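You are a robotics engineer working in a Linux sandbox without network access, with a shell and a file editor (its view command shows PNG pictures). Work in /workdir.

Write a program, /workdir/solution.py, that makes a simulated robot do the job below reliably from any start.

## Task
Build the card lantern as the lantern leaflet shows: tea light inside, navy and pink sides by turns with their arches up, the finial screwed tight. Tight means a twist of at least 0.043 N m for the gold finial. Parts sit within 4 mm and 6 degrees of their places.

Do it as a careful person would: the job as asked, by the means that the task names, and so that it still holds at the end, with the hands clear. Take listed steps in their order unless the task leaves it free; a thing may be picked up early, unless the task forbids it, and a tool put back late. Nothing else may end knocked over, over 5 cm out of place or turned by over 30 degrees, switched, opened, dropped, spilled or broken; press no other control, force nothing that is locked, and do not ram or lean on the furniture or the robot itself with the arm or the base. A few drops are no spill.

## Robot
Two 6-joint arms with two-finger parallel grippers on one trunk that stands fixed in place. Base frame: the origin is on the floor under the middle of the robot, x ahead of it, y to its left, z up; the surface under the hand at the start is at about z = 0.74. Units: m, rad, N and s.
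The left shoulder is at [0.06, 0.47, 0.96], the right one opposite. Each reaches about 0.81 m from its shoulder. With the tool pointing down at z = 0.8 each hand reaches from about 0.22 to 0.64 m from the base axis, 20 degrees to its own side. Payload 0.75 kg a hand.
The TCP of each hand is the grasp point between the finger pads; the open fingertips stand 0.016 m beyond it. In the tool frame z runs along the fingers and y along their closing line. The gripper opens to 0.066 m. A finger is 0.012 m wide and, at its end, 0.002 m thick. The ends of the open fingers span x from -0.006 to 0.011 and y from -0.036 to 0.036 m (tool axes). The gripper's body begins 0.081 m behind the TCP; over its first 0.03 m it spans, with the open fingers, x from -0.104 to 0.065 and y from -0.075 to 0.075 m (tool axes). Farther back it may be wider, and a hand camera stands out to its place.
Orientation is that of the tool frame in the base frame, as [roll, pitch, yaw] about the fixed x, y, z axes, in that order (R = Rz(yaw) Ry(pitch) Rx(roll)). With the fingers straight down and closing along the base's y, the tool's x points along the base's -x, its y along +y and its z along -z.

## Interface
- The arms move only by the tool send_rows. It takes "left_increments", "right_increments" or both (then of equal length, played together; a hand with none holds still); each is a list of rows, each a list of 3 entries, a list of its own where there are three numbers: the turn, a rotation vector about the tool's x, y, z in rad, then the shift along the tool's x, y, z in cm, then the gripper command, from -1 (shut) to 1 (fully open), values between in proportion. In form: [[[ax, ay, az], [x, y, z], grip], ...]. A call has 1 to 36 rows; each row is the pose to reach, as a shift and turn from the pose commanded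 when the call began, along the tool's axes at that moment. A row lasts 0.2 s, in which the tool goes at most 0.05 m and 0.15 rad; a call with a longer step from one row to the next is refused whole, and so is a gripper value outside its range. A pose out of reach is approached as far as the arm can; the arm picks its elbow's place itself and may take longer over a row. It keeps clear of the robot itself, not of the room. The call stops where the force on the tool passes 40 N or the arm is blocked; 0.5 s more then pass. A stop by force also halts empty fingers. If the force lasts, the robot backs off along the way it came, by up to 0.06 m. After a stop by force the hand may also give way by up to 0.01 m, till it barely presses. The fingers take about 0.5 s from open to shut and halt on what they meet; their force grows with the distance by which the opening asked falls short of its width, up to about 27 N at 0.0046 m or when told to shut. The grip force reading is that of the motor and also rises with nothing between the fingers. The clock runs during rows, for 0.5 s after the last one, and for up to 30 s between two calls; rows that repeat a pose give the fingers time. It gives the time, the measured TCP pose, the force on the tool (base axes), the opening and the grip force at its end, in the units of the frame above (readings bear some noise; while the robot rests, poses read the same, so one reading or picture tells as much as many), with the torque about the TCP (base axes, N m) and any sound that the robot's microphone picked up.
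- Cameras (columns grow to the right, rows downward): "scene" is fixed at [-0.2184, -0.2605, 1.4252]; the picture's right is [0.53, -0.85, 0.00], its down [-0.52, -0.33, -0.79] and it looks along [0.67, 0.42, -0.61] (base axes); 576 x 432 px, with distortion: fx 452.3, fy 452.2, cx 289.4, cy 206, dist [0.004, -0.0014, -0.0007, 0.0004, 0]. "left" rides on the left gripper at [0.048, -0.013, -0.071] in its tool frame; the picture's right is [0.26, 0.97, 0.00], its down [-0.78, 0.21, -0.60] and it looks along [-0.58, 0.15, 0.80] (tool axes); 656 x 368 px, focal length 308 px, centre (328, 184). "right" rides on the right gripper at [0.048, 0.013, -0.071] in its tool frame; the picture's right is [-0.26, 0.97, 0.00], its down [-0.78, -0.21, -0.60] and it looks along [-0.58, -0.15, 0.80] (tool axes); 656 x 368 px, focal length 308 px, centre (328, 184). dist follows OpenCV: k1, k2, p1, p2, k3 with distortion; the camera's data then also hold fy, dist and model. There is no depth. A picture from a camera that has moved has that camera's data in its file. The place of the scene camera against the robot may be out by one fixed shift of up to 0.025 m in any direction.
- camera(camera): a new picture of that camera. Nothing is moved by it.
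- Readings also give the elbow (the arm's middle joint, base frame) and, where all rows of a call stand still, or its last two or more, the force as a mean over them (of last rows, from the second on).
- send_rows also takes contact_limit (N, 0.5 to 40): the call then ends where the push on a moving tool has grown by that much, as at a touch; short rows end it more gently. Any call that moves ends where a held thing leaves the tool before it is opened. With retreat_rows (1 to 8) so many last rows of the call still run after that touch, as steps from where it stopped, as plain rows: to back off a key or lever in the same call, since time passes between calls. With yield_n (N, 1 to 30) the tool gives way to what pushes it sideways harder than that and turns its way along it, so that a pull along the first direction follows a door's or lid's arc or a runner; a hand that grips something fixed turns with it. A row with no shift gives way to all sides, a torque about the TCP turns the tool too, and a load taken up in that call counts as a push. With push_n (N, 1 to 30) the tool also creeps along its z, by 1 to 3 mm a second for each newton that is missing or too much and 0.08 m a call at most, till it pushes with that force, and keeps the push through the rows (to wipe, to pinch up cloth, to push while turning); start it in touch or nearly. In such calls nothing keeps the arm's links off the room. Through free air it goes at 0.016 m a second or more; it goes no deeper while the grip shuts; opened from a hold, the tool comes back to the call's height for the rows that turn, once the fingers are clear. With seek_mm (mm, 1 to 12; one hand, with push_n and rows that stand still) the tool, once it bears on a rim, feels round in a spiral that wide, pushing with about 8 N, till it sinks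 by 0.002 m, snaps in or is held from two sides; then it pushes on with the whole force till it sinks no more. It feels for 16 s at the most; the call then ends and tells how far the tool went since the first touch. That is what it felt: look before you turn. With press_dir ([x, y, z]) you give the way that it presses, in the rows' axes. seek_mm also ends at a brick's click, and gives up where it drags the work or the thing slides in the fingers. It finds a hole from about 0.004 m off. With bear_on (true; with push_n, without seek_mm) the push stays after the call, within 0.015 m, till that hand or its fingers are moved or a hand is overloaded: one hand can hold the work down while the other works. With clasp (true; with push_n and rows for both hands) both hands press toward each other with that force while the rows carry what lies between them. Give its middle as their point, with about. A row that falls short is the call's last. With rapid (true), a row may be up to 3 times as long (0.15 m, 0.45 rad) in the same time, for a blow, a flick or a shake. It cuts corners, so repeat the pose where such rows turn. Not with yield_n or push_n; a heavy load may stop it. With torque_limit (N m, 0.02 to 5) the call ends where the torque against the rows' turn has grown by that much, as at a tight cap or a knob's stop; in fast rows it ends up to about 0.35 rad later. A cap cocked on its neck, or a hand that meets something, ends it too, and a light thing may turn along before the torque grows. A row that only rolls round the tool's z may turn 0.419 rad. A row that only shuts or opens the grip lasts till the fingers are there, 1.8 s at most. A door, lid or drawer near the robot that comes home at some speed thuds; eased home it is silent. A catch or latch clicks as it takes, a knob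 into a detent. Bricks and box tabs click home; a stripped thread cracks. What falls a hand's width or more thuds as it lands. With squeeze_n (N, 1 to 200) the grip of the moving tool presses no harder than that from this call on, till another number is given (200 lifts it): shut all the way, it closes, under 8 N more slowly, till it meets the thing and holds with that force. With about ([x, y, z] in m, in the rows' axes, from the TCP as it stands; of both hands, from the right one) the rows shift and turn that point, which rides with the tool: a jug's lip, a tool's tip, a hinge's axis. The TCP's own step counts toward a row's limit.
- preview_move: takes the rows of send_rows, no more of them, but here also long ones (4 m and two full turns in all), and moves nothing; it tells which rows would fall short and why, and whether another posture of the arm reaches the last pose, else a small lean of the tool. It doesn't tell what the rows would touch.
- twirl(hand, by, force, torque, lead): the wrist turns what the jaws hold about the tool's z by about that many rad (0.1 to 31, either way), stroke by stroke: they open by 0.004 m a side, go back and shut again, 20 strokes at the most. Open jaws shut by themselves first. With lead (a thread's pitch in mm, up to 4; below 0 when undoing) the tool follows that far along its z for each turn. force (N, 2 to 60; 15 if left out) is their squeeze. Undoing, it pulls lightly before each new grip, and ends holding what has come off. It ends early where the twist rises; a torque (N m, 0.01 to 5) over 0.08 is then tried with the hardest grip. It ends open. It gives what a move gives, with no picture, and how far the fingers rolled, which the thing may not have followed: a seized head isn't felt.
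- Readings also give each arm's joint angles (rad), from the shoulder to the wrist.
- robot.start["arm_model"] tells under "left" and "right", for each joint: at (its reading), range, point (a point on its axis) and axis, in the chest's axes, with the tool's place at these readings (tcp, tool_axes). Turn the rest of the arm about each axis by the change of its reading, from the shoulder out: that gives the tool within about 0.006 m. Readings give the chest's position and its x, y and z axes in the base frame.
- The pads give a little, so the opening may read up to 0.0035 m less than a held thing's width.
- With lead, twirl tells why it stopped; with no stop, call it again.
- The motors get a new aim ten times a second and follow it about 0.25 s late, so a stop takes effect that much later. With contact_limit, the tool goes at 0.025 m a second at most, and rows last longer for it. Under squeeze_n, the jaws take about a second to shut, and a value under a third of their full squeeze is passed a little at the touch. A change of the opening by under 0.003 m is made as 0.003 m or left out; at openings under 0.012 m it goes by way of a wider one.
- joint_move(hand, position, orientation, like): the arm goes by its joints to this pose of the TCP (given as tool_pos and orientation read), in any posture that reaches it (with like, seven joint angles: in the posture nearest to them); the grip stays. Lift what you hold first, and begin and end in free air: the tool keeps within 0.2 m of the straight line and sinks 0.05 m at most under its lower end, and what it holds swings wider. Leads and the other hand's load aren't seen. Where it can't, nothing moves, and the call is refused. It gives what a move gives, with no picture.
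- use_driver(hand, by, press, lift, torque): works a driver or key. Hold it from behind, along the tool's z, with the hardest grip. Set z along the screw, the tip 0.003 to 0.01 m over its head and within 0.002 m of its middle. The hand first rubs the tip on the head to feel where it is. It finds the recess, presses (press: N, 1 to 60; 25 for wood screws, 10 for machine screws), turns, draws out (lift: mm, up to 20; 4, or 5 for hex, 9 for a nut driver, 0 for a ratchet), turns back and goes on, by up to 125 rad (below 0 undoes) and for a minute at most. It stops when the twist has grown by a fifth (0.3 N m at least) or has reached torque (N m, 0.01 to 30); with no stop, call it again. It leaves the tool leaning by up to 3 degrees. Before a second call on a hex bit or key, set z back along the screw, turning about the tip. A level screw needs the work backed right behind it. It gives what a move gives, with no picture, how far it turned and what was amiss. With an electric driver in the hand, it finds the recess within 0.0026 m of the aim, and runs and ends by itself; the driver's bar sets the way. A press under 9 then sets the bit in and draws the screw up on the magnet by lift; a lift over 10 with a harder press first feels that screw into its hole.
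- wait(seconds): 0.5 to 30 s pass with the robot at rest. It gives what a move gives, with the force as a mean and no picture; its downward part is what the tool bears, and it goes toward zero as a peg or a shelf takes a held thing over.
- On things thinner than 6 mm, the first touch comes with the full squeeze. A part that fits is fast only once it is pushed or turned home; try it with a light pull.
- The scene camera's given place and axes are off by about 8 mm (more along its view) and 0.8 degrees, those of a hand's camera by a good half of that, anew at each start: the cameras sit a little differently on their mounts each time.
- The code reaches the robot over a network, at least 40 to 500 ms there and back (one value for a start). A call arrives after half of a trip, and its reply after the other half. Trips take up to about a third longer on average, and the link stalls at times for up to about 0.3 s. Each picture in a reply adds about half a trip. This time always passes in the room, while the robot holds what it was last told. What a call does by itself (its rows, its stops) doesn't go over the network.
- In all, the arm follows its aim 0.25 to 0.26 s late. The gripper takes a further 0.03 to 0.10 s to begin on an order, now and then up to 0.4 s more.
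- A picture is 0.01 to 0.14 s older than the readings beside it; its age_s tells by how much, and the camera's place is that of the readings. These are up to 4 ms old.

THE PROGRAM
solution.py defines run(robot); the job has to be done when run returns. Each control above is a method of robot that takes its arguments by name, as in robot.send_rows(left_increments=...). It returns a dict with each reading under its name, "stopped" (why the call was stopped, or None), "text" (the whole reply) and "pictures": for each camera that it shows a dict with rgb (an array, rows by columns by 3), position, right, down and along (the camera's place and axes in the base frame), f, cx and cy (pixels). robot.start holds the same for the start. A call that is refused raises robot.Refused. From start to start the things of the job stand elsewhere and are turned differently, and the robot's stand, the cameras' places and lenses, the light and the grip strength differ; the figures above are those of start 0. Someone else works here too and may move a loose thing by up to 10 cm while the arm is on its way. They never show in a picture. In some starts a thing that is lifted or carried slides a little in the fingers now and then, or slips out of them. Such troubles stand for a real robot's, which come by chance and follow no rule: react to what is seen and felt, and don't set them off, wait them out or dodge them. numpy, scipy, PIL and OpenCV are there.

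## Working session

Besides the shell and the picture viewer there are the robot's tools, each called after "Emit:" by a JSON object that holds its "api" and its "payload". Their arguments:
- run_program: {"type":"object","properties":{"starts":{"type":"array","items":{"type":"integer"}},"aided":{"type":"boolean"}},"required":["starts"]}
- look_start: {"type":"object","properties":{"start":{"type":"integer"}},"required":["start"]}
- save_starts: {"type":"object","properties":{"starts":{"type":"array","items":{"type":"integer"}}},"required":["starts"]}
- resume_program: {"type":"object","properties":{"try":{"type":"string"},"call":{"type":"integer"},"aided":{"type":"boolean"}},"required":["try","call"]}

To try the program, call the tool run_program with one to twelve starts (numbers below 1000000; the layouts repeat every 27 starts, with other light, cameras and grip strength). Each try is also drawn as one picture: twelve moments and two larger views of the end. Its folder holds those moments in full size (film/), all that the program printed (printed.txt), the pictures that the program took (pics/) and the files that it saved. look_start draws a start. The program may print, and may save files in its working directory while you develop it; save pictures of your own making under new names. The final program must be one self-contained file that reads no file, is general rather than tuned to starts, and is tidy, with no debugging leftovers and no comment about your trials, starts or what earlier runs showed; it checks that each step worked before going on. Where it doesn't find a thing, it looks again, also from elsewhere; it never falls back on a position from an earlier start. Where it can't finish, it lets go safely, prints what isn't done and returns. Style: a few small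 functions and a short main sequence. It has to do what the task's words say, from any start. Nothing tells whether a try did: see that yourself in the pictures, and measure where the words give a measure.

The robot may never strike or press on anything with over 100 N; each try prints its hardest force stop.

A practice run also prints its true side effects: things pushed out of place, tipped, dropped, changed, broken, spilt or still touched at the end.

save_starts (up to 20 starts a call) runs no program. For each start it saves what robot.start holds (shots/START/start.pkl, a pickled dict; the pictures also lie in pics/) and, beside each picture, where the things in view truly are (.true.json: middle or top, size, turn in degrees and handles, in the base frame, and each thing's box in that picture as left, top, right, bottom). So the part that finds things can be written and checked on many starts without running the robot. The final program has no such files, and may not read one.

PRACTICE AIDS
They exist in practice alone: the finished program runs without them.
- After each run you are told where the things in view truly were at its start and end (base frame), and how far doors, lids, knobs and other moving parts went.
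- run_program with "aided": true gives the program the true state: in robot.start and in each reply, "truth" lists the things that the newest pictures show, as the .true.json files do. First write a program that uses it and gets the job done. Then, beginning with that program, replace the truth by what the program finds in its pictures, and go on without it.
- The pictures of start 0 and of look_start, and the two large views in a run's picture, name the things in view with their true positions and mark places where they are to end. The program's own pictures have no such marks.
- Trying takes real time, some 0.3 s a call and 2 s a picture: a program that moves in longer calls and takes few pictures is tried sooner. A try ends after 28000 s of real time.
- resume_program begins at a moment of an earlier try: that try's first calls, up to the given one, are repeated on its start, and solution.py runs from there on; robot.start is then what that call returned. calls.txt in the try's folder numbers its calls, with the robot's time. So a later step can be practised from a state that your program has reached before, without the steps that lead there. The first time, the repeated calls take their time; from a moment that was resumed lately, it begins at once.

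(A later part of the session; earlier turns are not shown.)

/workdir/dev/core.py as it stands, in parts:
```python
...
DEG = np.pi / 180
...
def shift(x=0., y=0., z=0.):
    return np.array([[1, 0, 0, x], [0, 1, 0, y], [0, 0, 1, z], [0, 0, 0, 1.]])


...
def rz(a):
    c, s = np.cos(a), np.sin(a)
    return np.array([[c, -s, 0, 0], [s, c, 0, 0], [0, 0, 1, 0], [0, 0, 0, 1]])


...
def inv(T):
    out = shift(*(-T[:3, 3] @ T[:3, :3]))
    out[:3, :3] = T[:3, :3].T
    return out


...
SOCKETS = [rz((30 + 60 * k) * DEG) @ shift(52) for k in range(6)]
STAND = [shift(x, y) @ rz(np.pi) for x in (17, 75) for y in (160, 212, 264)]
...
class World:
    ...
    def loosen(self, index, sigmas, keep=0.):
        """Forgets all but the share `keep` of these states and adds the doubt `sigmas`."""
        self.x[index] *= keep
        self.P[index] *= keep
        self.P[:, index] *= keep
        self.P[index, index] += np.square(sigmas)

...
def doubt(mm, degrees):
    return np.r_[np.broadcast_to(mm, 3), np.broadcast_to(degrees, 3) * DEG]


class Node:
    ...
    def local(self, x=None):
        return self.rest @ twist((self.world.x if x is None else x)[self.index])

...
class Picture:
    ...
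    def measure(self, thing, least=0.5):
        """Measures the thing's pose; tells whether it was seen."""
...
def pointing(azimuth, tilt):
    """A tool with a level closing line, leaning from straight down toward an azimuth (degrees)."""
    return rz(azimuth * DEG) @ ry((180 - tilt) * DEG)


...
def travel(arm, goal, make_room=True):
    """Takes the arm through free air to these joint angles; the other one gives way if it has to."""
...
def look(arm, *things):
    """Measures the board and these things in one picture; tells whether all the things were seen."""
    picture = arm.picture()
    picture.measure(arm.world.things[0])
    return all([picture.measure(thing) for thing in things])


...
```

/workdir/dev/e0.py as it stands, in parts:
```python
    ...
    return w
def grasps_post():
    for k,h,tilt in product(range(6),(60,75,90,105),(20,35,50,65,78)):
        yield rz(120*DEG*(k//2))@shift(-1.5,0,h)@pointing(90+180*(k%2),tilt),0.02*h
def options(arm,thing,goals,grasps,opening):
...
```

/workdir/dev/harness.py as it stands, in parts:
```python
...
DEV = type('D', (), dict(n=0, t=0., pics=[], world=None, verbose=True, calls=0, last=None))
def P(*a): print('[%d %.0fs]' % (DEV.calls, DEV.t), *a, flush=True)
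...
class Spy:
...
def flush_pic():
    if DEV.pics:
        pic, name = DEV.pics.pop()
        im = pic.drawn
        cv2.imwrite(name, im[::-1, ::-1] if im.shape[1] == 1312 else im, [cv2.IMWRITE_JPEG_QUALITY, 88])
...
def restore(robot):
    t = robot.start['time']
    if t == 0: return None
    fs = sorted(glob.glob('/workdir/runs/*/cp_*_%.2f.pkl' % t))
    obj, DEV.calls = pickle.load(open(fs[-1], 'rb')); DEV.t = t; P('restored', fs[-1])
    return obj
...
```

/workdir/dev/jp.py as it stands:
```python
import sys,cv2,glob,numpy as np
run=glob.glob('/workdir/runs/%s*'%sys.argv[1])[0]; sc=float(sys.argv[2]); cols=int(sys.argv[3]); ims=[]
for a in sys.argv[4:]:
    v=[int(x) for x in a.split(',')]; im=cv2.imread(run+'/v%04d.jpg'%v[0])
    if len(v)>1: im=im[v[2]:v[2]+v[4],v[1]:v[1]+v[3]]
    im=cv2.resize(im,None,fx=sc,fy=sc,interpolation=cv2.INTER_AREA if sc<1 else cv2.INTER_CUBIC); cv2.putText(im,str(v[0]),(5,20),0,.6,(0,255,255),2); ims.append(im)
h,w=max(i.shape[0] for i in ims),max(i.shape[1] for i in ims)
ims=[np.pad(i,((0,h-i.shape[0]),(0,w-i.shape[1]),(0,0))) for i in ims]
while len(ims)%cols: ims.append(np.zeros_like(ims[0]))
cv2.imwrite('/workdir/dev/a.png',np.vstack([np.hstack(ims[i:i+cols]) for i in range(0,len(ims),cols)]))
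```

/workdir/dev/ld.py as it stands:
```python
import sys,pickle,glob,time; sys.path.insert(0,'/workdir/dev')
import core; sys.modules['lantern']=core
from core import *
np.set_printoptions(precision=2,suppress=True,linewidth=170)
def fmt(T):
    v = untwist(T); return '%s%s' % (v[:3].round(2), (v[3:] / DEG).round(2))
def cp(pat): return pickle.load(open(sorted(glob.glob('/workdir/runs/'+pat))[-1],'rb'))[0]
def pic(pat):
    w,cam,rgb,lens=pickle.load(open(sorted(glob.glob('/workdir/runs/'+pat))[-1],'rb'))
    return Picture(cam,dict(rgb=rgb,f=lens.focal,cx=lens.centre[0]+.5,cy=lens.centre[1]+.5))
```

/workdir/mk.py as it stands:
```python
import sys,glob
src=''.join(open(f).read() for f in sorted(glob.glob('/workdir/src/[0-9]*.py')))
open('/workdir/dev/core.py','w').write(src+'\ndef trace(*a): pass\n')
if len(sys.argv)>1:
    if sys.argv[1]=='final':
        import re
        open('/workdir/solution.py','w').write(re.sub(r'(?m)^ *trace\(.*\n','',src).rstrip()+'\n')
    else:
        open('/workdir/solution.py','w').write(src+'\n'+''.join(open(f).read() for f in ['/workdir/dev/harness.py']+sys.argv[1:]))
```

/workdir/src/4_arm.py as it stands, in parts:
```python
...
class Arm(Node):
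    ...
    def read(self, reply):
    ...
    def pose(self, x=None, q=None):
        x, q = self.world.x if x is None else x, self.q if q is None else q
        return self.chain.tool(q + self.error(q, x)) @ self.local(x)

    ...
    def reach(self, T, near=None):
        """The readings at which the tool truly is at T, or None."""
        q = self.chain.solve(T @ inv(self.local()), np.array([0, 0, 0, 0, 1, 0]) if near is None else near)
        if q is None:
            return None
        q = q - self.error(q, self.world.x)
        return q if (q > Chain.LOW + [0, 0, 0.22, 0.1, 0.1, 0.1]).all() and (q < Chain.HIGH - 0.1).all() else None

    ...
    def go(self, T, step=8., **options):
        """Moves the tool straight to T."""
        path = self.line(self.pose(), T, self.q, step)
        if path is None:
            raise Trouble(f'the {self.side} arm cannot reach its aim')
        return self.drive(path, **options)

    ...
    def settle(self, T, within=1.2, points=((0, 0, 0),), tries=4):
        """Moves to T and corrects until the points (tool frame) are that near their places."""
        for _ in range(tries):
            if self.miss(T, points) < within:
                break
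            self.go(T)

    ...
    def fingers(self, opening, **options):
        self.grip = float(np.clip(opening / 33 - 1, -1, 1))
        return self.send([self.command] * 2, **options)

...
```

Emit:
{"api": "run_program", "payload": {"starts": [0], "aided": true}}

```text
start 0: the program crashed; ended at 63 s after 20 calls; force stops 0; side effects: none; picture: runs/019_start0/film.png
truly, at the start (base frame, m): grooved post middle [0.518, 0.171, 0.81], turned -60.0 degrees; grooved post middle [0.518, 0.223, 0.81], turned -60.0 degrees; grooved post middle [0.518, 0.275, 0.81], turned -60.0 degrees; grooved post middle [0.576, 0.171, 0.81], turned -60.0 degrees; grooved post middle [0.576, 0.223, 0.81], turned -60.0 degrees; grooved post middle [0.576, 0.275, 0.81], turned -60.0 degrees; navy star side middle [0.514, -0.12, 0.8], turned -90.0 degrees; pink flower side middle [0.514, -0.196, 0.8], turned -90.0 degrees; navy star side middle [0.514, -0.272, 0.8], turned -90.0 degrees; pink flower side middle [0.58, -0.12, 0.8], turned -90.0 degrees; navy star side middle [0.58, -0.196, 0.8], turned -90.0 degrees; pink flower side middle [0.58, -0.272, 0.8], turned -90.0 degrees; battery tea light middle [0.365, 0.052, 0.768], turned -90.0 degrees; crown ring middle [0.385, 0.215, 0.762], turned -90.0 degrees; lantern roof middle [0.347, -0.183, 0.78], turned 177.0 degrees; gold finial middle [0.394, -0.042, 0.761], turned 132.0 degrees
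truly, at the end (base frame, m): grooved post middle [0.518, 0.171, 0.81], turned -60.0 degrees; grooved post middle [0.518, 0.223, 0.81], turned -60.0 degrees; grooved post middle [0.518, 0.275, 0.81], turned -60.0 degrees; grooved post middle [0.576, 0.171, 0.81], turned -60.0 degrees; grooved post middle [0.576, 0.223, 0.81], turned -60.0 degrees; grooved post middle [0.576, 0.275, 0.81], turned -60.0 degrees; navy star side middle [0.514, -0.12, 0.8], turned -90.0 degrees; pink flower side middle [0.514, -0.196, 0.8], turned -90.0 degrees; navy star side middle [0.514, -0.272, 0.8], turned -90.0 degrees; pink flower side middle [0.58, -0.12, 0.8], turned -90.0 degrees; navy star side middle [0.58, -0.196, 0.8], turned -90.0 degrees; pink flower side middle [0.58, -0.272, 0.8], turned -90.0 degrees; battery tea light middle [0.365, 0.052, 0.768], turned -90.0 degrees; crown ring middle [0.385, 0.215, 0.762], turned -90.0 degrees; lantern roof middle [0.347, -0.183, 0.78], turned 177.0 degrees; gold finial middle [0.394, -0.042, 0.761], turned 132.0 degrees
[2 2s]   route left 1 [-0.49 -0.35  1.99  0.01  1.25 -0.05]
[3 6s]   route right 1 [ 0.49 -0.35  1.98 -0.01  1.25  0.05]
[4 12s]   route left 1 [-0.88  0.55  1.24  0.    1.35 -0.36]
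[6 16s]   fit left board share 0.89 m3 [-8.67 10.43 -1.65][-1.03  2.6   2.06]
[6 16s]   route left 1 [-0.54  0.36  1.62 -0.19  1.07  0.9 ]
[8 20s]   fit left board share 0.87 m4 [10.23  1.34  0.24][ 0.28 -0.92  0.15]
[8 20s]   route left 1 [-0.94  0.87  0.81  0.03  1.42 -1.15]
[10 26s]   fit left board share 0.96 m2 [-1.12 -1.1  -0.07][-0.04  0.13 -0.18]
[10 26s]   route left 1 [-0.73  0.22  2.37  0.96 -0.09 -0.91]
[12 34s]   fit left board share 0.85 m1 [ 0.88 -0.85  0.68][-0.12 -0.03  0.07]
[12 34s]   route left 1 [-0.47 -0.36  2.   -0.03  1.24 -0.06]
[13 40s] off [-0.99  0.42 -0.49  2.71  0.07  0.4 ] [0.25 0.53 0.43 0.12 0.2  0.55] mount [-5.39  2.75  2.88 -0.66 -0.46 -0.17] [1.11 1.25 1.2  0.13 0.31 0.39]
[13 40s]   route right 1 [0.91 0.61 1.13 0.   1.4  0.39]
[15 45s]   fit right board share 0.94 m1 [-1.22 -6.2  -2.42][ 0.56  1.06 -2.7 ]
[15 45s]   route right 1 [ 0.59  0.41  1.55  0.16  1.07 -0.82]
[17 49s]   fit right board share 0.92 m0 [0.91 1.37 0.34][ 0.08  0.1  -0.05]
[17 49s]   route right 1 [ 0.98  1.01  0.56 -0.06  1.54  1.2 ]
[19 55s]   fit right board share 0.96 m0 [ 0.28 -0.13 -0.25][0.1  0.04 0.01]
[19 55s]   route right 1 [ 0.48 -0.35  1.99  0.01  1.25  0.09]
[20 63s] off [ 0.42  0.03 -0.14 -1.22 -0.1  -1.91] [0.18 0.6  0.67 0.14 0.49 0.59] mount [ 0.91  0.14 -0.12  0.    0.04 -0.13] [1.04 1.87 1.73 0.14 0.3  0.39]
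[20 63s] CHECKPOINT setup
Traceback (most recent call last):
  File "solution.py", line 1069, in run
    there=options(L,left[0],goals[:1],grasps,30,40)
TypeError: options() takes 5 positional arguments but 6 were given
```

```bash
cd /workdir; python - <<'E'
s=open('dev/e0.py').read(); open('dev/e0.py','w').write(s[:s.index('def grasps_post')])
E
python mk.py dev/e0.py dev/e3.py; cat > dev/t4.py <<'E'
from ld import *
w=cp('019*/cp_setup*'); L,R=w.arms; board=w.things[0]
grasps=[(rz(120*DEG*(k//2))@shift(-1.5,0,h)@pointing(90+180*(k%2),tilt),0.03*h) for k,h,tilt in product(range(6),(38,46,60),(35,42,50,58))]
lab=list(product(range(6),(38,46,60),(35,42,50,58)))
left=[t for t in w.things if t.name.startswith('post')]
for p in left:
    t0=time.time(); o=options(L,p,[p.pose()],grasps,30,30); print(p.name,time.time()-t0,[(lab[k],round(c,1)) for k,(c,_) in o.items()])
for k in range(6):
    t0=time.time(); o=options(L,p,[board.pose()@SOCKETS[k]@shift(z=4)],grasps,30,30); print(k,time.time()-t0,[(lab[k],round(c,1)) for k,(c,_) in o.items()])
E
cd dev; python t4.py | sed 's/np.float[0-9]*//g'
```

```text
post0 0.3319098949432373 [((2, 38, 35), (1.3)), ((2, 38, 42), (1.0)), ((2, 38, 50), (0.7)), ((2, 38, 58), (0.4)), ((2, 46, 58), (0.0)), ((2, 60, 58), (0.0)), ((2, 46, 50), (0.0)), ((2, 60, 50), (0.0)), ((2, 46, 35), (0.0)), ((2, 46, 42), (0.0)), ((2, 60, 35), (0.0)), ((2, 60, 42), (0.0))]
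post1 0.31363677978515625 []
post2 0.3874804973602295 [((5, 38, 35), (3.8)), ((5, 38, 42), (3.2)), ((5, 60, 42), (2.4)), ((5, 46, 35), (2.3)), ((5, 46, 42), (2.3)), ((5, 60, 35), (2.0)), ((0, 38, 35), (1.4)), ((5, 38, 50), (1.1)), ((0, 38, 42), (1.1)), ((5, 60, 50), (0.8)), ((0, 38, 50), (0.7)), ((5, 46, 50), (0.6)), ((0, 38, 58), (0.5)), ((5, 38, 58), (0.4)), ((0, 46, 58), (0.1)), ((0, 60, 58), (0.1)), ((0, 60, 35), (0.0)), ((0, 46, 50), (0.0)), ((0, 60, 50), (0.0)), ((0, 46, 42), (0.0)), ((0, 46, 35), (0.0)), ((0, 60, 42), (0.0)), ((5, 46, 58), (0.0)), ((5, 60, 58), (0.0))]
post3 0.33397388458251953 []
post4 0.3240840435028076 []
post5 0.2928590774536133 [((0, 38, 35), (1.4)), ((0, 38, 42), (1.0)), ((0, 38, 50), (0.7)), ((0, 38, 58), (0.5)), ((0, 46, 58), (0.0)), ((0, 60, 58), (0.0)), ((0, 46, 50), (0.0)), ((0, 46, 35), (0.0)), ((0, 46, 42), (0.0)), ((0, 60, 35), (0.0)), ((0, 60, 42), (0.0)), ((0, 60, 50), (0.0))]
0 0.21096420288085938 [((1, 46, 50), (1.8)), ((4, 38, 58), (0.5)), ((1, 60, 50), (0.4)), ((1, 38, 35), (0.4)), ((4, 38, 35), (0.3)), ((1, 38, 42), (0.3)), ((4, 38, 42), (0.2)), ((4, 38, 50), (0.2)), ((1, 46, 42), (0.1)), ((1, 60, 42), (0.1)), ((4, 60, 35), (0.0)), ((4, 46, 35), (0.0)), ((1, 46, 35), (0.0)), ((1, 60, 35), (0.0)), ((4, 46, 42), (0.0)), ((4, 46, 50), (0.0)), ((4, 46, 58), (0.0)), ((4, 60, 42), (0.0)), ((4, 60, 50), (0.0)), ((4, 60, 58), (0.0))]
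1 0.23646831512451172 [((5, 60, 35), (2.1)), ((2, 46, 35), (2.1)), ((1, 38, 35), (0.4)), ((2, 60, 35), (0.2)), ((1, 38, 42), (0.2)), ((1, 38, 50), (0.1)), ((1, 38, 58), (0.0)), ((1, 46, 58), (0.0)), ((1, 60, 58), (0.0)), ((1, 46, 35), (0.0)), ((1, 46, 42), (0.0)), ((1, 46, 50), (0.0)), ((1, 60, 35), (0.0)), ((1, 60, 42), (0.0)), ((1, 60, 50), (0.0))]
2 0.29543066024780273 [((5, 38, 42), (1.5)), ((2, 38, 50), (1.3)), ((5, 46, 42), (1.3)), ((5, 38, 50), (1.2)), ((5, 60, 50), (1.2)), ((5, 46, 50), (1.2)), ((5, 60, 42), (1.1)), ((5, 38, 35), (0.9)), ((2, 38, 35), (0.5)), ((0, 38, 35), (0.4)), ((5, 46, 35), (0.4)), ((0, 46, 35), (0.4)), ((5, 60, 58), (0.3)), ((5, 60, 35), (0.2)), ((5, 46, 58), (0.2)), ((5, 38, 58), (0.2)), ((2, 38, 42), (0.1)), ((2, 60, 58), (0.0)), ((2, 46, 50), (0.0)), ((0, 60, 35), (0.0)), ((2, 46, 35), (0.0)), ((2, 46, 42), (0.0)), ((2, 60, 35), (0.0)), ((2, 60, 42), (0.0)), ((2, 60, 50), (0.0))]
3 0.1940135955810547 [((0, 38, 50), (1.9)), ((0, 60, 50), (1.8)), ((0, 46, 50), (1.7)), ((0, 38, 42), (1.3)), ((0, 38, 58), (1.2)), ((0, 46, 42), (1.0)), ((0, 60, 58), (1.0)), ((0, 46, 58), (0.8)), ((0, 60, 42), (0.8)), ((0, 38, 35), (0.5)), ((5, 38, 35), (0.5)), ((5, 38, 42), (0.1)), ((5, 38, 50), (0.1)), ((0, 46, 35), (0.1)), ((0, 60, 35), (0.0)), ((5, 38, 58), (0.0)), ((5, 46, 35), (0.0)), ((5, 46, 42), (0.0)), ((5, 46, 50), (0.0)), ((5, 46, 58), (0.0)), ((5, 60, 35), (0.0)), ((5, 60, 42), (0.0)), ((5, 60, 50), (0.0)), ((5, 60, 58), (0.0))]
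4 0.10304594039916992 [((3, 38, 58), (1.8)), ((3, 38, 50), (1.5)), ((3, 60, 58), (1.3)), ((3, 46, 50), (1.3)), ((3, 46, 58), (1.3)), ((3, 60, 50), (1.2)), ((3, 38, 42), (0.5)), ((3, 38, 35), (0.3)), ((3, 46, 42), (0.2)), ((3, 60, 42), (0.1)), ((3, 46, 35), (0.0)), ((3, 60, 35), (0.0))]
5 0.1105051040649414 [((4, 38, 58), (1.2)), ((4, 38, 50), (0.8)), ((4, 60, 58), (0.7)), ((4, 46, 58), (0.6)), ((4, 46, 50), (0.5)), ((4, 60, 50), (0.5)), ((4, 38, 35), (0.4)), ((4, 38, 42), (0.2)), ((4, 60, 35), (0.1)), ((4, 46, 35), (0.1)), ((4, 46, 42), (0.0)), ((4, 60, 42), (0.0))]
```

Emit:
{"api": "resume_program", "payload": {"try": "019_start0", "call": 20}}

```text
start 0: the program crashed; ended at 141 s after 38 calls; force stops 0; side effects: ln post2 is still touched; picture: runs/020_start0/film.png
truly, at the start (base frame, m): grooved post middle [0.518, 0.171, 0.81], turned -60.0 degrees; grooved post middle [0.518, 0.223, 0.81], turned -60.0 degrees; grooved post middle [0.518, 0.275, 0.81], turned -60.0 degrees; grooved post middle [0.576, 0.171, 0.81], turned -60.0 degrees; grooved post middle [0.576, 0.223, 0.81], turned -60.0 degrees; grooved post middle [0.576, 0.275, 0.81], turned -60.0 degrees; navy star side middle [0.514, -0.12, 0.8], turned -90.0 degrees; pink flower side middle [0.514, -0.196, 0.8], turned -90.0 degrees; navy star side middle [0.514, -0.272, 0.8], turned -90.0 degrees; pink flower side middle [0.58, -0.12, 0.8], turned -90.0 degrees; navy star side middle [0.58, -0.196, 0.8], turned -90.0 degrees; pink flower side middle [0.58, -0.272, 0.8], turned -90.0 degrees; battery tea light middle [0.365, 0.052, 0.768], turned -90.0 degrees; crown ring middle [0.385, 0.215, 0.762], turned -90.0 degrees; lantern roof middle [0.347, -0.183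, 0.78], turned 177.0 degrees; gold finial middle [0.394, -0.042, 0.761], turned 132.0 degrees
truly, at the end (base frame, m): grooved post middle [0.516, 0.172, 0.81], turned -60.0 degrees; grooved post middle [0.516, 0.224, 0.81], turned -60.0 degrees; grooved post middle [0.516, 0.274, 0.842], turned -67.0 degrees; grooved post middle [0.574, 0.172, 0.81], turned -60.0 degrees; grooved post middle [0.574, 0.224, 0.81], turned -60.0 degrees; grooved post middle [0.546, -0.015, 0.814], turned -30.0 degrees; navy star side middle [0.513, -0.119, 0.8], turned -90.0 degrees; pink flower side middle [0.513, -0.195, 0.8], turned -90.0 degrees; navy star side middle [0.514, -0.271, 0.8], turned -90.0 degrees; pink flower side middle [0.579, -0.119, 0.8], turned -90.0 degrees; navy star side middle [0.579, -0.195, 0.8], turned -90.0 degrees; pink flower side middle [0.58, -0.271, 0.8], turned -90.0 degrees; battery tea light middle [0.363, 0.052, 0.768], turned -90.0 degrees; crown ring middle [0.383, 0.215, 0.762], turned -90.0 degrees; lantern roof middle [0.346, -0.183, 0.78], turned 177.0 degrees; gold finial middle [0.393, -0.042, 0.761], turned 133.0 degrees
ip [-3.06 -0.1  13.7  -0.29 11.09  0.35]
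[33 96s]  vee [-2.1  -0.89 13.57  0.12 11.39  0.03]
[34 99s]  up [ 1.1  -7.55 13.09 -1.68 -0.06  0.56]
[36 101s]   fit left board share 0.83 m5 [ 0.89 -0.2   0.43][ 0.09 -0.11 -0.08]
[36 101s]   fit left post5 share 0.72 m6 [ 0.28 -2.25 -0.57][-2.83 -0.28  0.39]
[36 101s] hover [-5.26  3.37 19.52  2.86 11.27  0.6 ]
[37 102s] hover [-4.12 -1.55 22.2  -0.1  10.65  0.24]
[38 104s]  dip [-3.95  0.31 11.96 -0.08 11.13  0.21]
[39 106s]  vee [-1.95 -0.64 11.84  0.1  10.94 -0.69]
[40 109s]  up [ 0.89  1.12 -1.64  0.14  0.01 -0.13]
[41 111s]  press 4 [ 1.01  0.94 -1.88  0.11  0.04  0.4 ] [-0.8, 2.2, 11.0]
[42 112s]  press 8 [ 0.85  1.56 -2.35  0.32  0.02 -0.35] [-8.5, 6.8, 20.1]
[43 113s]  press 12 [  0.16   5.32 -14.29   1.46   0.27  -0.42] [-6.3, 5.0, 21.1]
[45 114s]   fit left board share 0.82 m4 [ 0.03  0.81 -0.36][ 0.08 -0.1  -0.13]
[45 114s]   fit left post5 share 0.73 m3 [-0.06  2.07 -0.16][ 1.23 -0.01 -0.32]
[45 114s]  seen [-0.34 -0.16 -1.38 -1.02  0.63 -0.12]
[49 119s]   fit left board share 0.81 m3 [ 0.18 -0.08  0.16][ 0.06 -0.08 -0.16]
[49 119s]   fit left post5 share 0.71 m2 [-0.55 -0.09  0.34][-0.8   0.42 -0.37]
[49 119s]  free [-0.06 -0.6  -0.67 -0.45  0.24 -0.55]
[49 119s] CHECKPOINT post5
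[49 119s] PLAN 4 post2 (np.float64(2.682507352228249), 67, 2) [ 0.75  1.3  46.  ][-141.     37.78   78.16] 2.0s
[50 122s]   route left 3 [-0.31  0.45  2.3   0.25 -0.64 -0.13]
[53 135s]   fit left board share 0.83 m3 [ 1.29 -0.11 -0.09][-0.07  0.09  0.06]
[53 135s]   fit left post2 share 0.83 m2 [ 0.52  0.37 -0.06][0.22 0.58 0.05]
[55 139s] grab post2 11.6
[57 141s]   fit left board share 0.35 m1 [-0.22  0.09 -0.4 ][ 0.04  0.02 -0.02]
[57 141s]   fit left post2 share 0.44 m2 [ 2.06 -1.01  0.13][ 0.18 -0.56 -0.5 ]
[58 141s]   fit left board share 0.36 m1 [-0.19  0.07 -0.37][ 0.04  0.02 -0.02]
[58 141s]   fit left post2 share 0.47 m1 [ 2.21 -1.05  0.08][ 0.03 -0.85 -1.02]
Traceback (most recent call last):
  File "solution.py", line 1054, in run
    pick(L,post,G,14,30,30); inspect(L); P('hold',fmt(L.hold()@G))
                             ~~~~~~~^^^
  File "solution.py", line 902, in inspect
    raise Trouble(f'the {arm.held.name} is not seen in the fingers')
lantern.Trouble: the post2 is not seen in the fingers
```

```bash
cd /workdir; head -32 runs/020_start0/printed.txt; ls runs/020_start0; python dev/jp.py 020 0.5 2 26 30 36 45 53 57
```

```text
[20 63s] restored /workdir/runs/019_start0/cp_setup_63.30.pkl
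[20 63s] PLAN 5 post5 (np.float64(1.3943427841136435), 5, 5) [-1.5  0.  46. ][-102.8   102.8    39.46] 2.2s
[21 67s]   route left 2 [-0.05  0.81  1.27 -0.86  1.16  1.88]
[23 74s]   fit left board share 0.77 m1 [-1.52  1.24 -0.88][ 0.06  0.05 -0.13]
[23 74s]   fit left post5 share 0.69 m1 [-0.31  0.64 -0.61][-0.02 -0.12  0.07]
[25 79s] grab post5 13.0
[27 81s]   fit left board share 0.66 m0 [ 0.44 -0.16  0.01][-0.01 -0.03  0.06]
[27 81s]   fit left post5 share 0.73 m2 [ 0.18 -0.03  0.73][0.12 0.25 0.87]
[27 81s] hold [-0.48 -0.07 -2.1 ][-0.74  0.04 -0.34]
[27 81s]   route left 3 [-0.64  1.    0.85 -0.67  0.74  0.67]
[30 91s]   fit left board share 0.84 m0 [-0.57 -0.15  0.23][-0.01  0.04 -0.04]
[30 91s]   fit left post5 share 0.81 m0 [ 0.05 -0.12  0.02][-0.08 -0.08 -0.14]
[30 91s] hover [-2.77 -0.12 22.33 -0.18 10.96 -0.16]
[31 92s] hover [-3.67  1.44 17.33  0.2  11.28  0.37]
[32 94s]  dip [-3.06 -0.1  13.7  -0.29 11.09  0.35]
[33 96s]  vee [-2.1  -0.89 13.57  0.12 11.39  0.03]
[34 99s]  up [ 1.1  -7.55 13.09 -1.68 -0.06  0.56]
[36 101s]   fit left board share 0.83 m5 [ 0.89 -0.2   0.43][ 0.09 -0.11 -0.08]
[36 101s]   fit left post5 share 0.72 m6 [ 0.28 -2.25 -0.57][-2.83 -0.28  0.39]
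[36 101s] hover [-5.26  3.37 19.52  2.86 11.27  0.6 ]
[37 102s] hover [-4.12 -1.55 22.2  -0.1  10.65  0.24]
[38 104s]  dip [-3.95  0.31 11.96 -0.08 11.13  0.21]
[39 106s]  vee [-1.95 -0.64 11.84  0.1  10.94 -0.69]
[40 109s]  up [ 0.89  1.12 -1.64  0.14  0.01 -0.13]
[41 111s]  press 4 [ 1.01  0.94 -1.88  0.11  0.04  0.4 ] [-0.8, 2.2, 11.0]
[42 112s]  press 8 [ 0.85  1.56 -2.35  0.32  0.02 -0.35] [-8.5, 6.8, 20.1]
[43 113s]  press 12 [  0.16   5.32 -14.29   1.46   0.27  -0.42] [-6.3, 5.0, 21.1]
[45 114s]   fit left board share 0.82 m4 [ 0.03  0.81 -0.36][ 0.08 -0.1  -0.13]
[45 114s]   fit left post5 share 0.73 m3 [-0.06  2.07 -0.16][ 1.23 -0.01 -0.32]
[45 114s]  seen [-0.34 -0.16 -1.38 -1.02  0.63 -0.12]
[49 119s]   fit left board share 0.81 m3 [ 0.18 -0.08  0.16][ 0.06 -0.08 -0.16]
[49 119s]   fit left post5 share 0.71 m2 [-0.55 -0.09  0.34][-0.8   0.42 -0.37]
calls.txt
cp_post5_118.90.pkl
film
film.png
pics
printed.txt
solution.py
v0023.jpg
v0023.pkl
v0027.jpg
v0027.pkl
v0030.jpg
v0030.pkl
v0036.jpg
v0036.pkl
v0045.jpg
v0045.pkl
v0049.jpg
v0049.pkl
v0053.jpg
v0053.pkl
v0057.jpg
v0057.pkl
v0058.jpg
v0058.pkl[ WARN:0@0.009] global loadsave.cpp:275 findDecoder imread_('/workdir/runs/020_start0/v0026.jpg'): can't open/read file: check file path/integrity
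Traceback (most recent call last):
  File "/workdir/dev/jp.py", line 6, in <module>
    im=cv2.resize(im,None,fx=sc,fy=sc,interpolation=cv2.INTER_AREA if sc<1 else cv2.INTER_CUBIC); cv2.putText(im,str(v[0]),(5,20),0,.6,(0,255,255),2); ims.append(im)
cv2.error: OpenCV(4.12.0) /io/opencv/modules/imgproc/src/resize.cpp:4208: error: (-215:Assertion failed) !ssize.empty() in function 'resize'
```

View /workdir/dev/a.png

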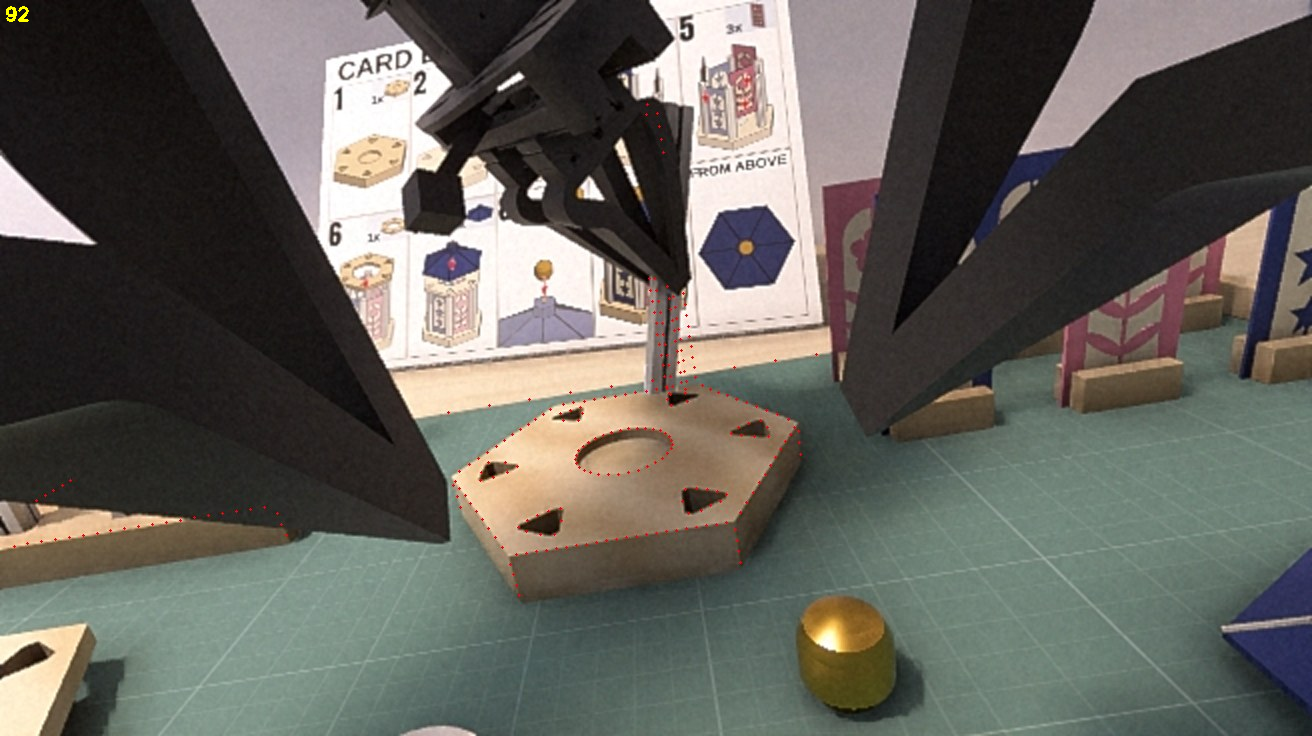

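```bash
cd /workdir; python dev/jp.py 020 0.55 2 30 36 45 49 53 57
```

```text
(no output)
```

View /workdir/dev/a.png

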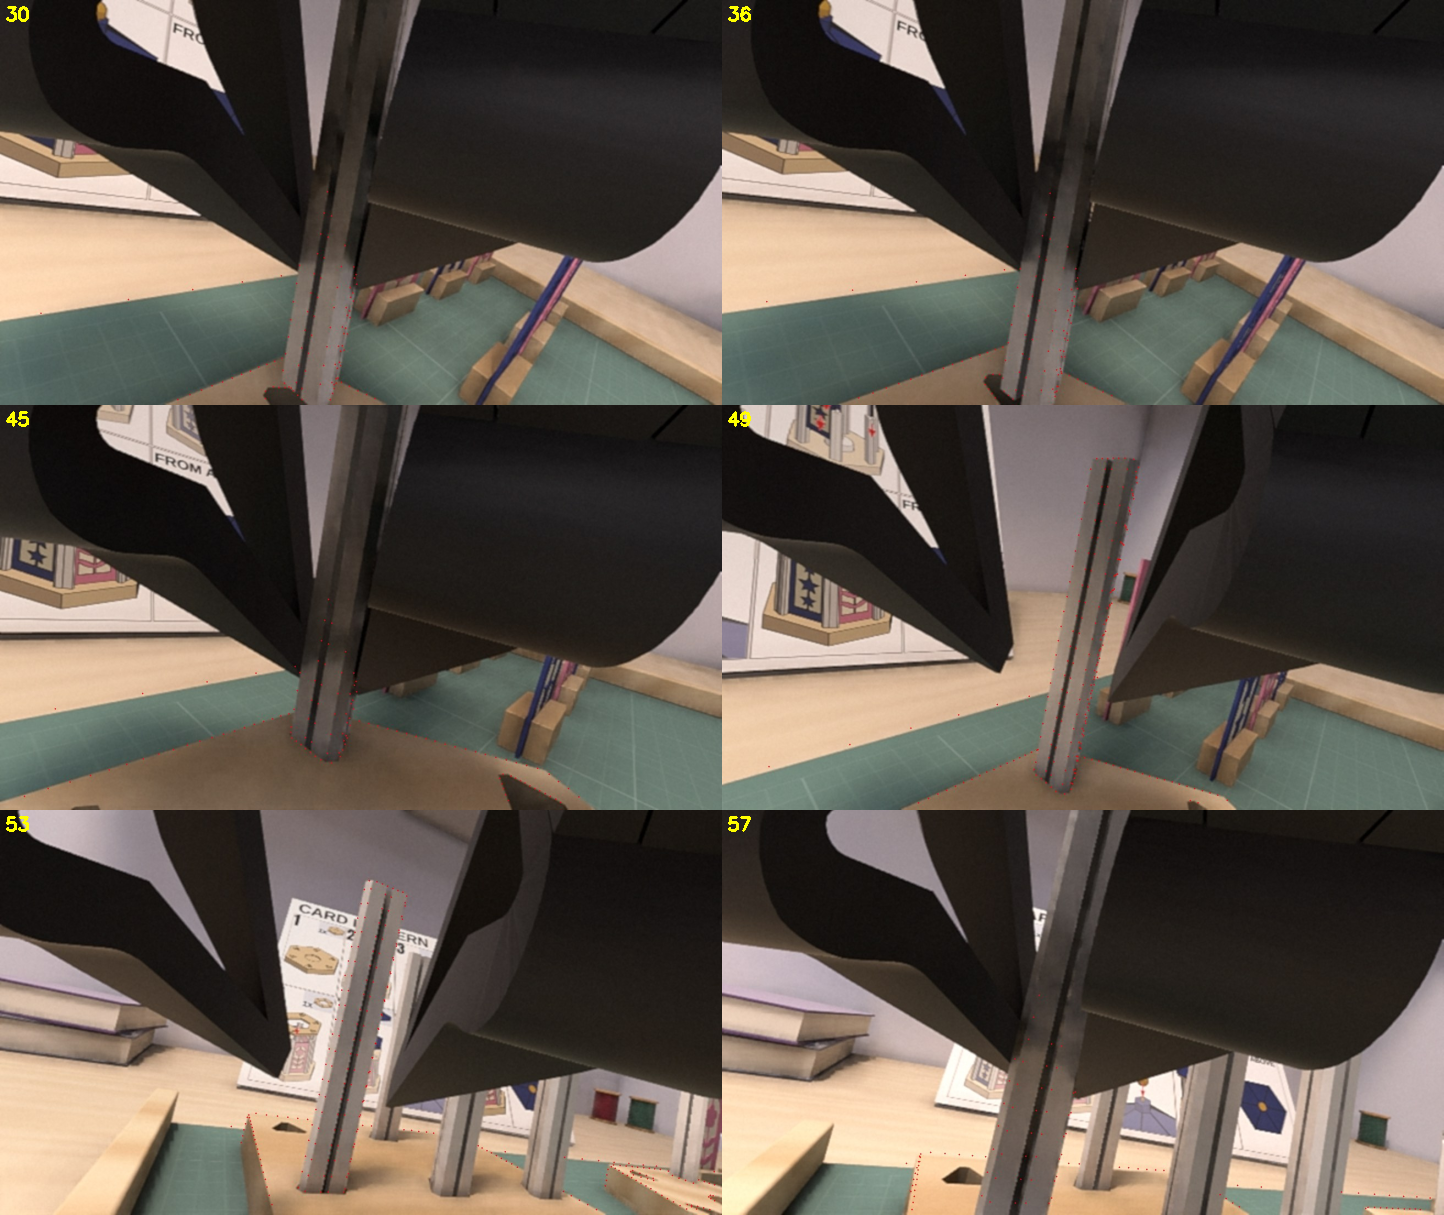

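```bash
cd /workdir; cat > dev/t5.py <<'E'
from ld import *
for n in (53,57):
    p=pic('020*/v%04d.pkl'%n); w=p.world; L=w.arms[0]; b=w.things[0]
    print(n,L.q,fmt(inv(b.pose())@L.pose()))
    post=[t for t in w.things if t.name=='post2'][0]
    if n==57:
        w.loosen(b.index,doubt([3,3,.2],[.05,.05,.5]),1); w.loosen(L.pads.index,doubt([2,1,2],[5,5,5]),1)
    x0=b.pose(); h0=L.pose()
    core.trace=lambda *a: print(a[2].name,a[3],fmt(inv(a[4])@a[6][0]))
    p.measure(b); p.measure(post); print(fmt(inv(x0)@b.pose()),fmt(inv(h0)@L.pose()), fmt(L.pads.local()))
    print(fmt(inv(b.pose()@STAND[2])@post.pose()))
E
cd dev; python t5.py; cd ..; ls runs/020_start0/film; tail -12 runs/020_start0/calls.txt
```

```text
53 [-0.31  0.45  2.31  0.25 -0.63 -0.13] [-13.68 279.73  67.45][ 32.24 118.87 -17.42]
board 0.8318813917413145 [ 1.29 -0.11 -0.09][-0.07  0.09  0.06]
post2 0.8345403671316336 [ 0.52  0.37 -0.06][0.22 0.58 0.05]
[-0.02 -0.03  0.45][-0.02  0.   -0.03] [-0.33 -0.16 -0.76][ 0.07 -0.06  0.18] [-0.31  0.06  0.54][-0.42  1.46 -0.49]
[ 0.16  0.23 -0.  ][ 0.21  0.58 -0.05]
57 [-0.33  0.49  2.18  0.25 -0.56 -0.16] [ 16.45 260.57  76.18][ 31.87 117.64 -17.88]
board 0.5390972829470502 [-0.84  0.6  -0.11][-0.    0.02  0.37]
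post2 0.8286731837166034 [ 0.24 -0.32  0.01][ 0.01  0.63 -6.37]
[-0.79  0.56 -0.06][-0.01  0.    0.36] [-0.07 -0.01  0.01][ 0.01 -0.02  0.04] [ 0.52 -0.21 -0.81][ 5.24 -0.6   3.6 ]
[-1.74  1.97 31.37][ 0.25  1.42 -6.99]
00_0s.png
01_12s.png
02_26s.png
03_34s.png
04_45s.png
05_63s.png
06_81s.png
07_96s.png
08_109s.png
09_116s.png
10_131s.png
11_141s.png
47 116.7 s send_rows
48 118.9 s send_rows
49 119.0 s camera
50 122.2 s send_rows
51 131.3 s send_rows
52 135.0 s send_rows
53 135.1 s camera
54 137.7 s send_rows
55 138.9 s send_rows
56 141.1 s send_rows
57 141.1 s camera
58 141.3 s camera
```

View /workdir/runs/020_start0/film.png

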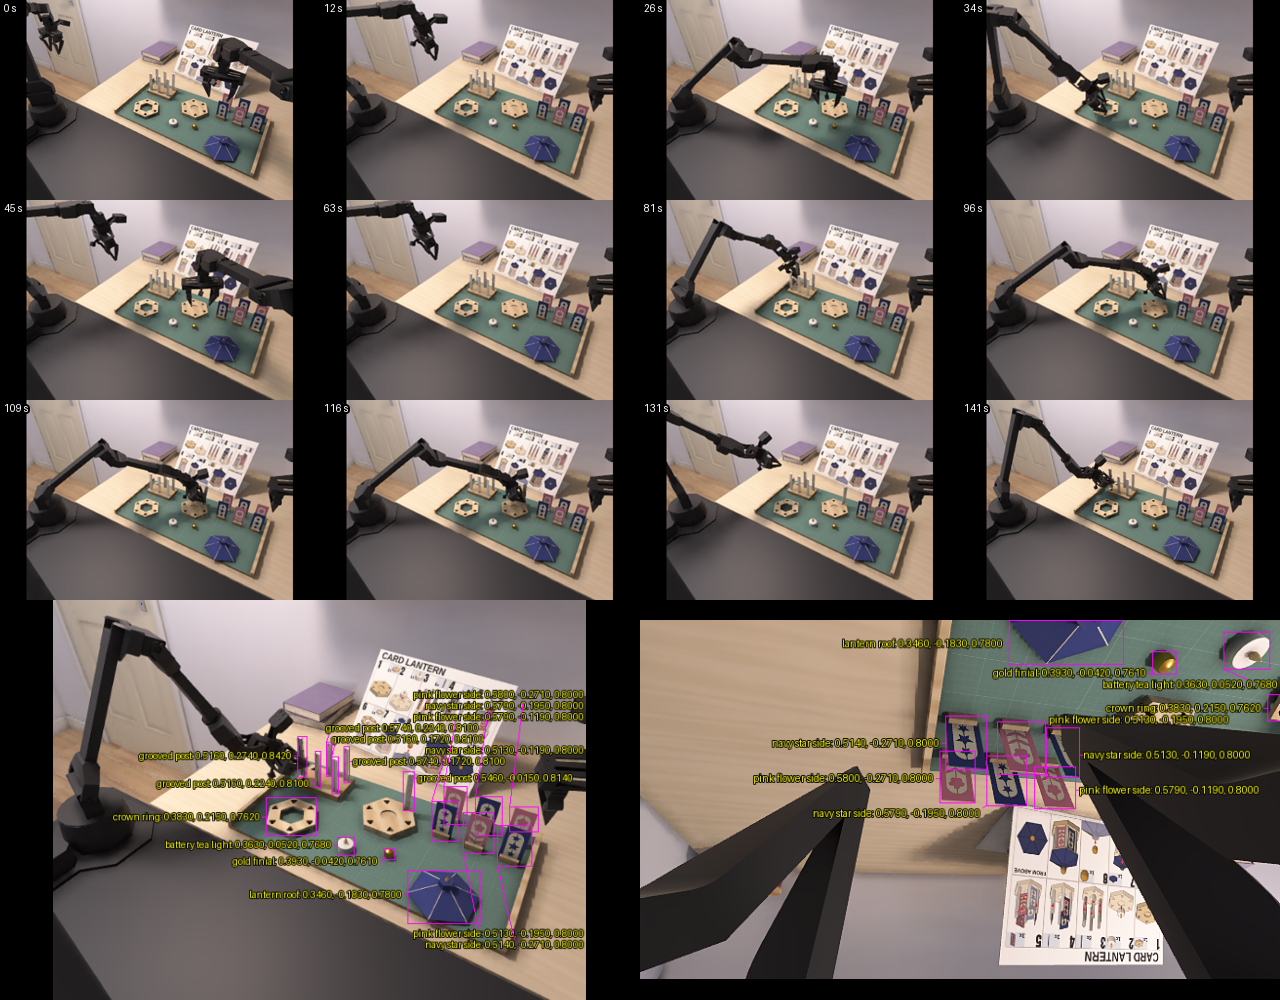

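```bash
cd /workdir; cat > dev/e4.py <<'E'
def run(robot):
    robot=Spy(robot); w=restore(robot)
    try:
        L,R=w.arms; L.robot=R.robot=robot; board=w.things[0]
        post=[t for t in w.things if t.name=='post2'][0]
        L.fingers(30)
        for k in (0,5):
          for tilt in (58,46,35):
            G0=rz(120*DEG*(k//2))@shift(-1.5,0,46)
            G=G0@pointing(90+180*(k%2),tilt)
            travel(L,L.reach(post.pose()@G@shift(z=-40)))
            w.loosen(board.index,doubt([1,1,0],[0,0,.2]),1); w.loosen(post.index,doubt([.1,.1,0],[1,1,2]),1)
            look(L,post)
            for d in (-9,-5,0,5):
                T=post.pose()@G0@shift(y=d*(1-2*(k%2)))@pointing(90+180*(k%2),tilt)
                L.go(T,5); L.settle(T,1.); a=L.pose()
                L.fingers(0); o=L.opening
                P(k,tilt,d,'err',fmt(inv(T)@a),'moved',fmt(inv(a)@L.pose()),'open',o,DEV.last['left_grip_force'])
                L.fingers(30)
            L.go(post.pose()@G@shift(z=-40),5)
    finally: flush_pic()
E
python mk.py dev/e0.py dev/e4.py
```

```text
(no output)
```

Emit:
{"api": "resume_program", "payload": {"try": "019_start0", "call": 20}}

```text
start 0: the program ran to its end; ended at 224 s after 134 calls; force stops 0; side effects: none; picture: runs/021_start0/film.png
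truly, at the start (base frame, m): grooved post middle [0.518, 0.171, 0.81], turned -60.0 degrees; grooved post middle [0.518, 0.223, 0.81], turned -60.0 degrees; grooved post middle [0.518, 0.275, 0.81], turned -60.0 degrees; grooved post middle [0.576, 0.171, 0.81], turned -60.0 degrees; grooved post middle [0.576, 0.223, 0.81], turned -60.0 degrees; grooved post middle [0.576, 0.275, 0.81], turned -60.0 degrees; navy star side middle [0.514, -0.12, 0.8], turned -90.0 degrees; pink flower side middle [0.514, -0.196, 0.8], turned -90.0 degrees; navy star side middle [0.514, -0.272, 0.8], turned -90.0 degrees; pink flower side middle [0.58, -0.12, 0.8], turned -90.0 degrees; navy star side middle [0.58, -0.196, 0.8], turned -90.0 degrees; pink flower side middle [0.58, -0.272, 0.8], turned -90.0 degrees; battery tea light middle [0.365, 0.052, 0.768], turned -90.0 degrees; crown ring middle [0.385, 0.215, 0.762], turned -90.0 degrees; lantern roof middle [0.347, -0.183, 0.78], turned 177.0 degrees; gold finial middle [0.394, -0.042, 0.761], turned 132.0 degrees
truly, at the end (base frame, m): grooved post middle [0.518, 0.171, 0.81], turned -60.0 degrees; grooved post middle [0.518, 0.223, 0.81], turned -60.0 degrees; grooved post middle [0.518, 0.275, 0.81], turned -64.0 degrees; grooved post middle [0.576, 0.171, 0.81], turned -60.0 degrees; grooved post middle [0.576, 0.223, 0.81], turned -60.0 degrees; grooved post middle [0.576, 0.275, 0.81], turned -60.0 degrees; navy star side middle [0.514, -0.12, 0.8], turned -90.0 degrees; pink flower side middle [0.514, -0.196, 0.8], turned -90.0 degrees; navy star side middle [0.514, -0.272, 0.8], turned -90.0 degrees; pink flower side middle [0.58, -0.12, 0.8], turned -90.0 degrees; navy star side middle [0.58, -0.196,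 0.8], turned -90.0 degrees; pink flower side middle [0.58, -0.272, 0.8], turned -90.0 degrees; battery tea light middle [0.365, 0.052, 0.768], turned -90.0 degrees; crown ring middle [0.385, 0.215, 0.762], turned -90.0 degrees; lantern roof middle [0.347, -0.183, 0.78], turned 177.0 degrees; gold finial middle [0.394, -0.042, 0.761], turned 132.0 degrees
05  0.18] open 13.2 27.2
[77 131s] 0 35 -5 err [ 0.77 -0.46  0.43][-0.06 -0.12  0.22] moved [ 0.32 -0.31  0.39][ 0.12 -0.    0.  ] open 13.2 27.7
[82 136s] 0 35 0 err [-0.19  0.35  0.04][-0.04  0.05  0.12] moved [-0.37  0.16  0.38][-0.05  0.    0.09] open 13.2 26.7
[89 142s] 0 35 5 err [-0.47 -0.49  0.42][ 0.2  -0.02 -0.05] moved [-0.76 -0.17  0.3 ][ 0.03 -0.04  0.73] open 11.6 27.4
[91 145s]   route left 2 [-0.36  0.45  2.31  0.06 -0.64 -0.06]
[93 152s]   fit left board share 0.91 m0 [-0.38 -0.   -0.39][ 0.03  0.1  -0.05]
[93 152s]   fit left post2 share 0.87 m0 [ 0.02  0.09 -0.01][-0.1  -0.13  0.2 ]
[96 156s] 5 58 -9 err [0.24 0.23 0.09][-0.02  0.03 -0.26] moved [ 0.28 -0.22  0.64][-0.24  0.29  0.02] open 13.0 26.8
[103 162s] 5 58 -5 err [ 2.05 -0.76 -0.11][ 0.24  0.33 -0.02] moved [-0.82  1.13 -0.06][-0.26 -0.19 -0.3 ] open 13.0 26.7
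[109 168s] 5 58 0 err [-0.18  0.02 -0.15][ 0.13 -0.06  0.09] moved [ 0.12  0.18 -0.01][-0.09  0.01  0.12] open 12.7 27.0
[112 172s] 5 58 5 err [-0.18  0.4   0.2 ][-0.05  0.22  0.01] moved [-1.15 -0.11  0.27][-0.24 -0.29  0.05] open 10.0 26.7
[114 175s]   route left 1 [-0.37  0.38  2.2   0.16 -0.24 -0.17]
[116 177s]   fit left board share 0.89 m1 [-0.31 -0.22  0.34][-0.09 -0.   -0.09]
[116 177s]   fit left post2 share 0.76 m3 [-0.01  0.16 -0.09][ 0.13  0.56 -3.46]
[119 181s] 5 46 -9 err [-0.58  0.15  0.38][-0.14  0.02 -0.25] moved [-0.41  1.06  0.42][-0.23 -0.16  0.16] open 13.0 27.0
[124 186s] 5 46 -5 err [-0.39  0.22  0.3 ][ 0.01 -0.02  0.19] moved [-0.33 -0.01  0.17][-0.19 -0.29 -0.07] open 13.2 27.4
[128 190s] 5 46 0 err [-0.07  0.31 -0.14][-0.29  0.08  0.04] moved [ 0.61 -1.07  0.45][ 0.49 -0.05  0.23] open 13.0 27.0
[131 193s] 5 46 5 err [ 0.71 -0.2  -0.22][ 0.14 -0.04 -0.08] moved [ 0.1  -0.07  0.47][-0.01  0.05 -0.12] open 11.9 27.2
[133 197s]   route left 2 [-0.35  0.37  2.06 -0.72  0.13  0.78]
[135 202s]   fit left board share 0.78 m1 [ 0.71  0.35 -0.34][0.04 0.07 0.13]
[135 202s]   fit left post2 share 0.81 m1 [ 0.01  0.14 -0.11][-0.03 -0.39 -1.15]
[140 208s] 5 35 -9 err [ 0.28 -0.88  0.18][ 0.14 -0.06  0.38] moved [1.13 0.34 0.16][-0.19  0.25 -0.86] open 13.0 27.6
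[144 213s] 5 35 -5 err [ 0.87 -0.46 -0.06][ 0.16  0.2  -0.39] moved [-0.13 -0.22  0.22][ 0.01 -0.04  0.42] open 13.2 26.9
[148 217s] 5 35 0 err [-0.83  0.1   0.08][ 0.03 -0.19 -0.19] moved [0.12 0.15 0.51][-0.12  0.24  0.22] open 13.0 26.9
[152 221s] 5 35 5 err [0.07 0.65 0.23][0.03 0.23 0.07] moved [-0.3   0.04  0.1 ][ 0.02 -0.12 -0.04] open 11.9 26.6
```

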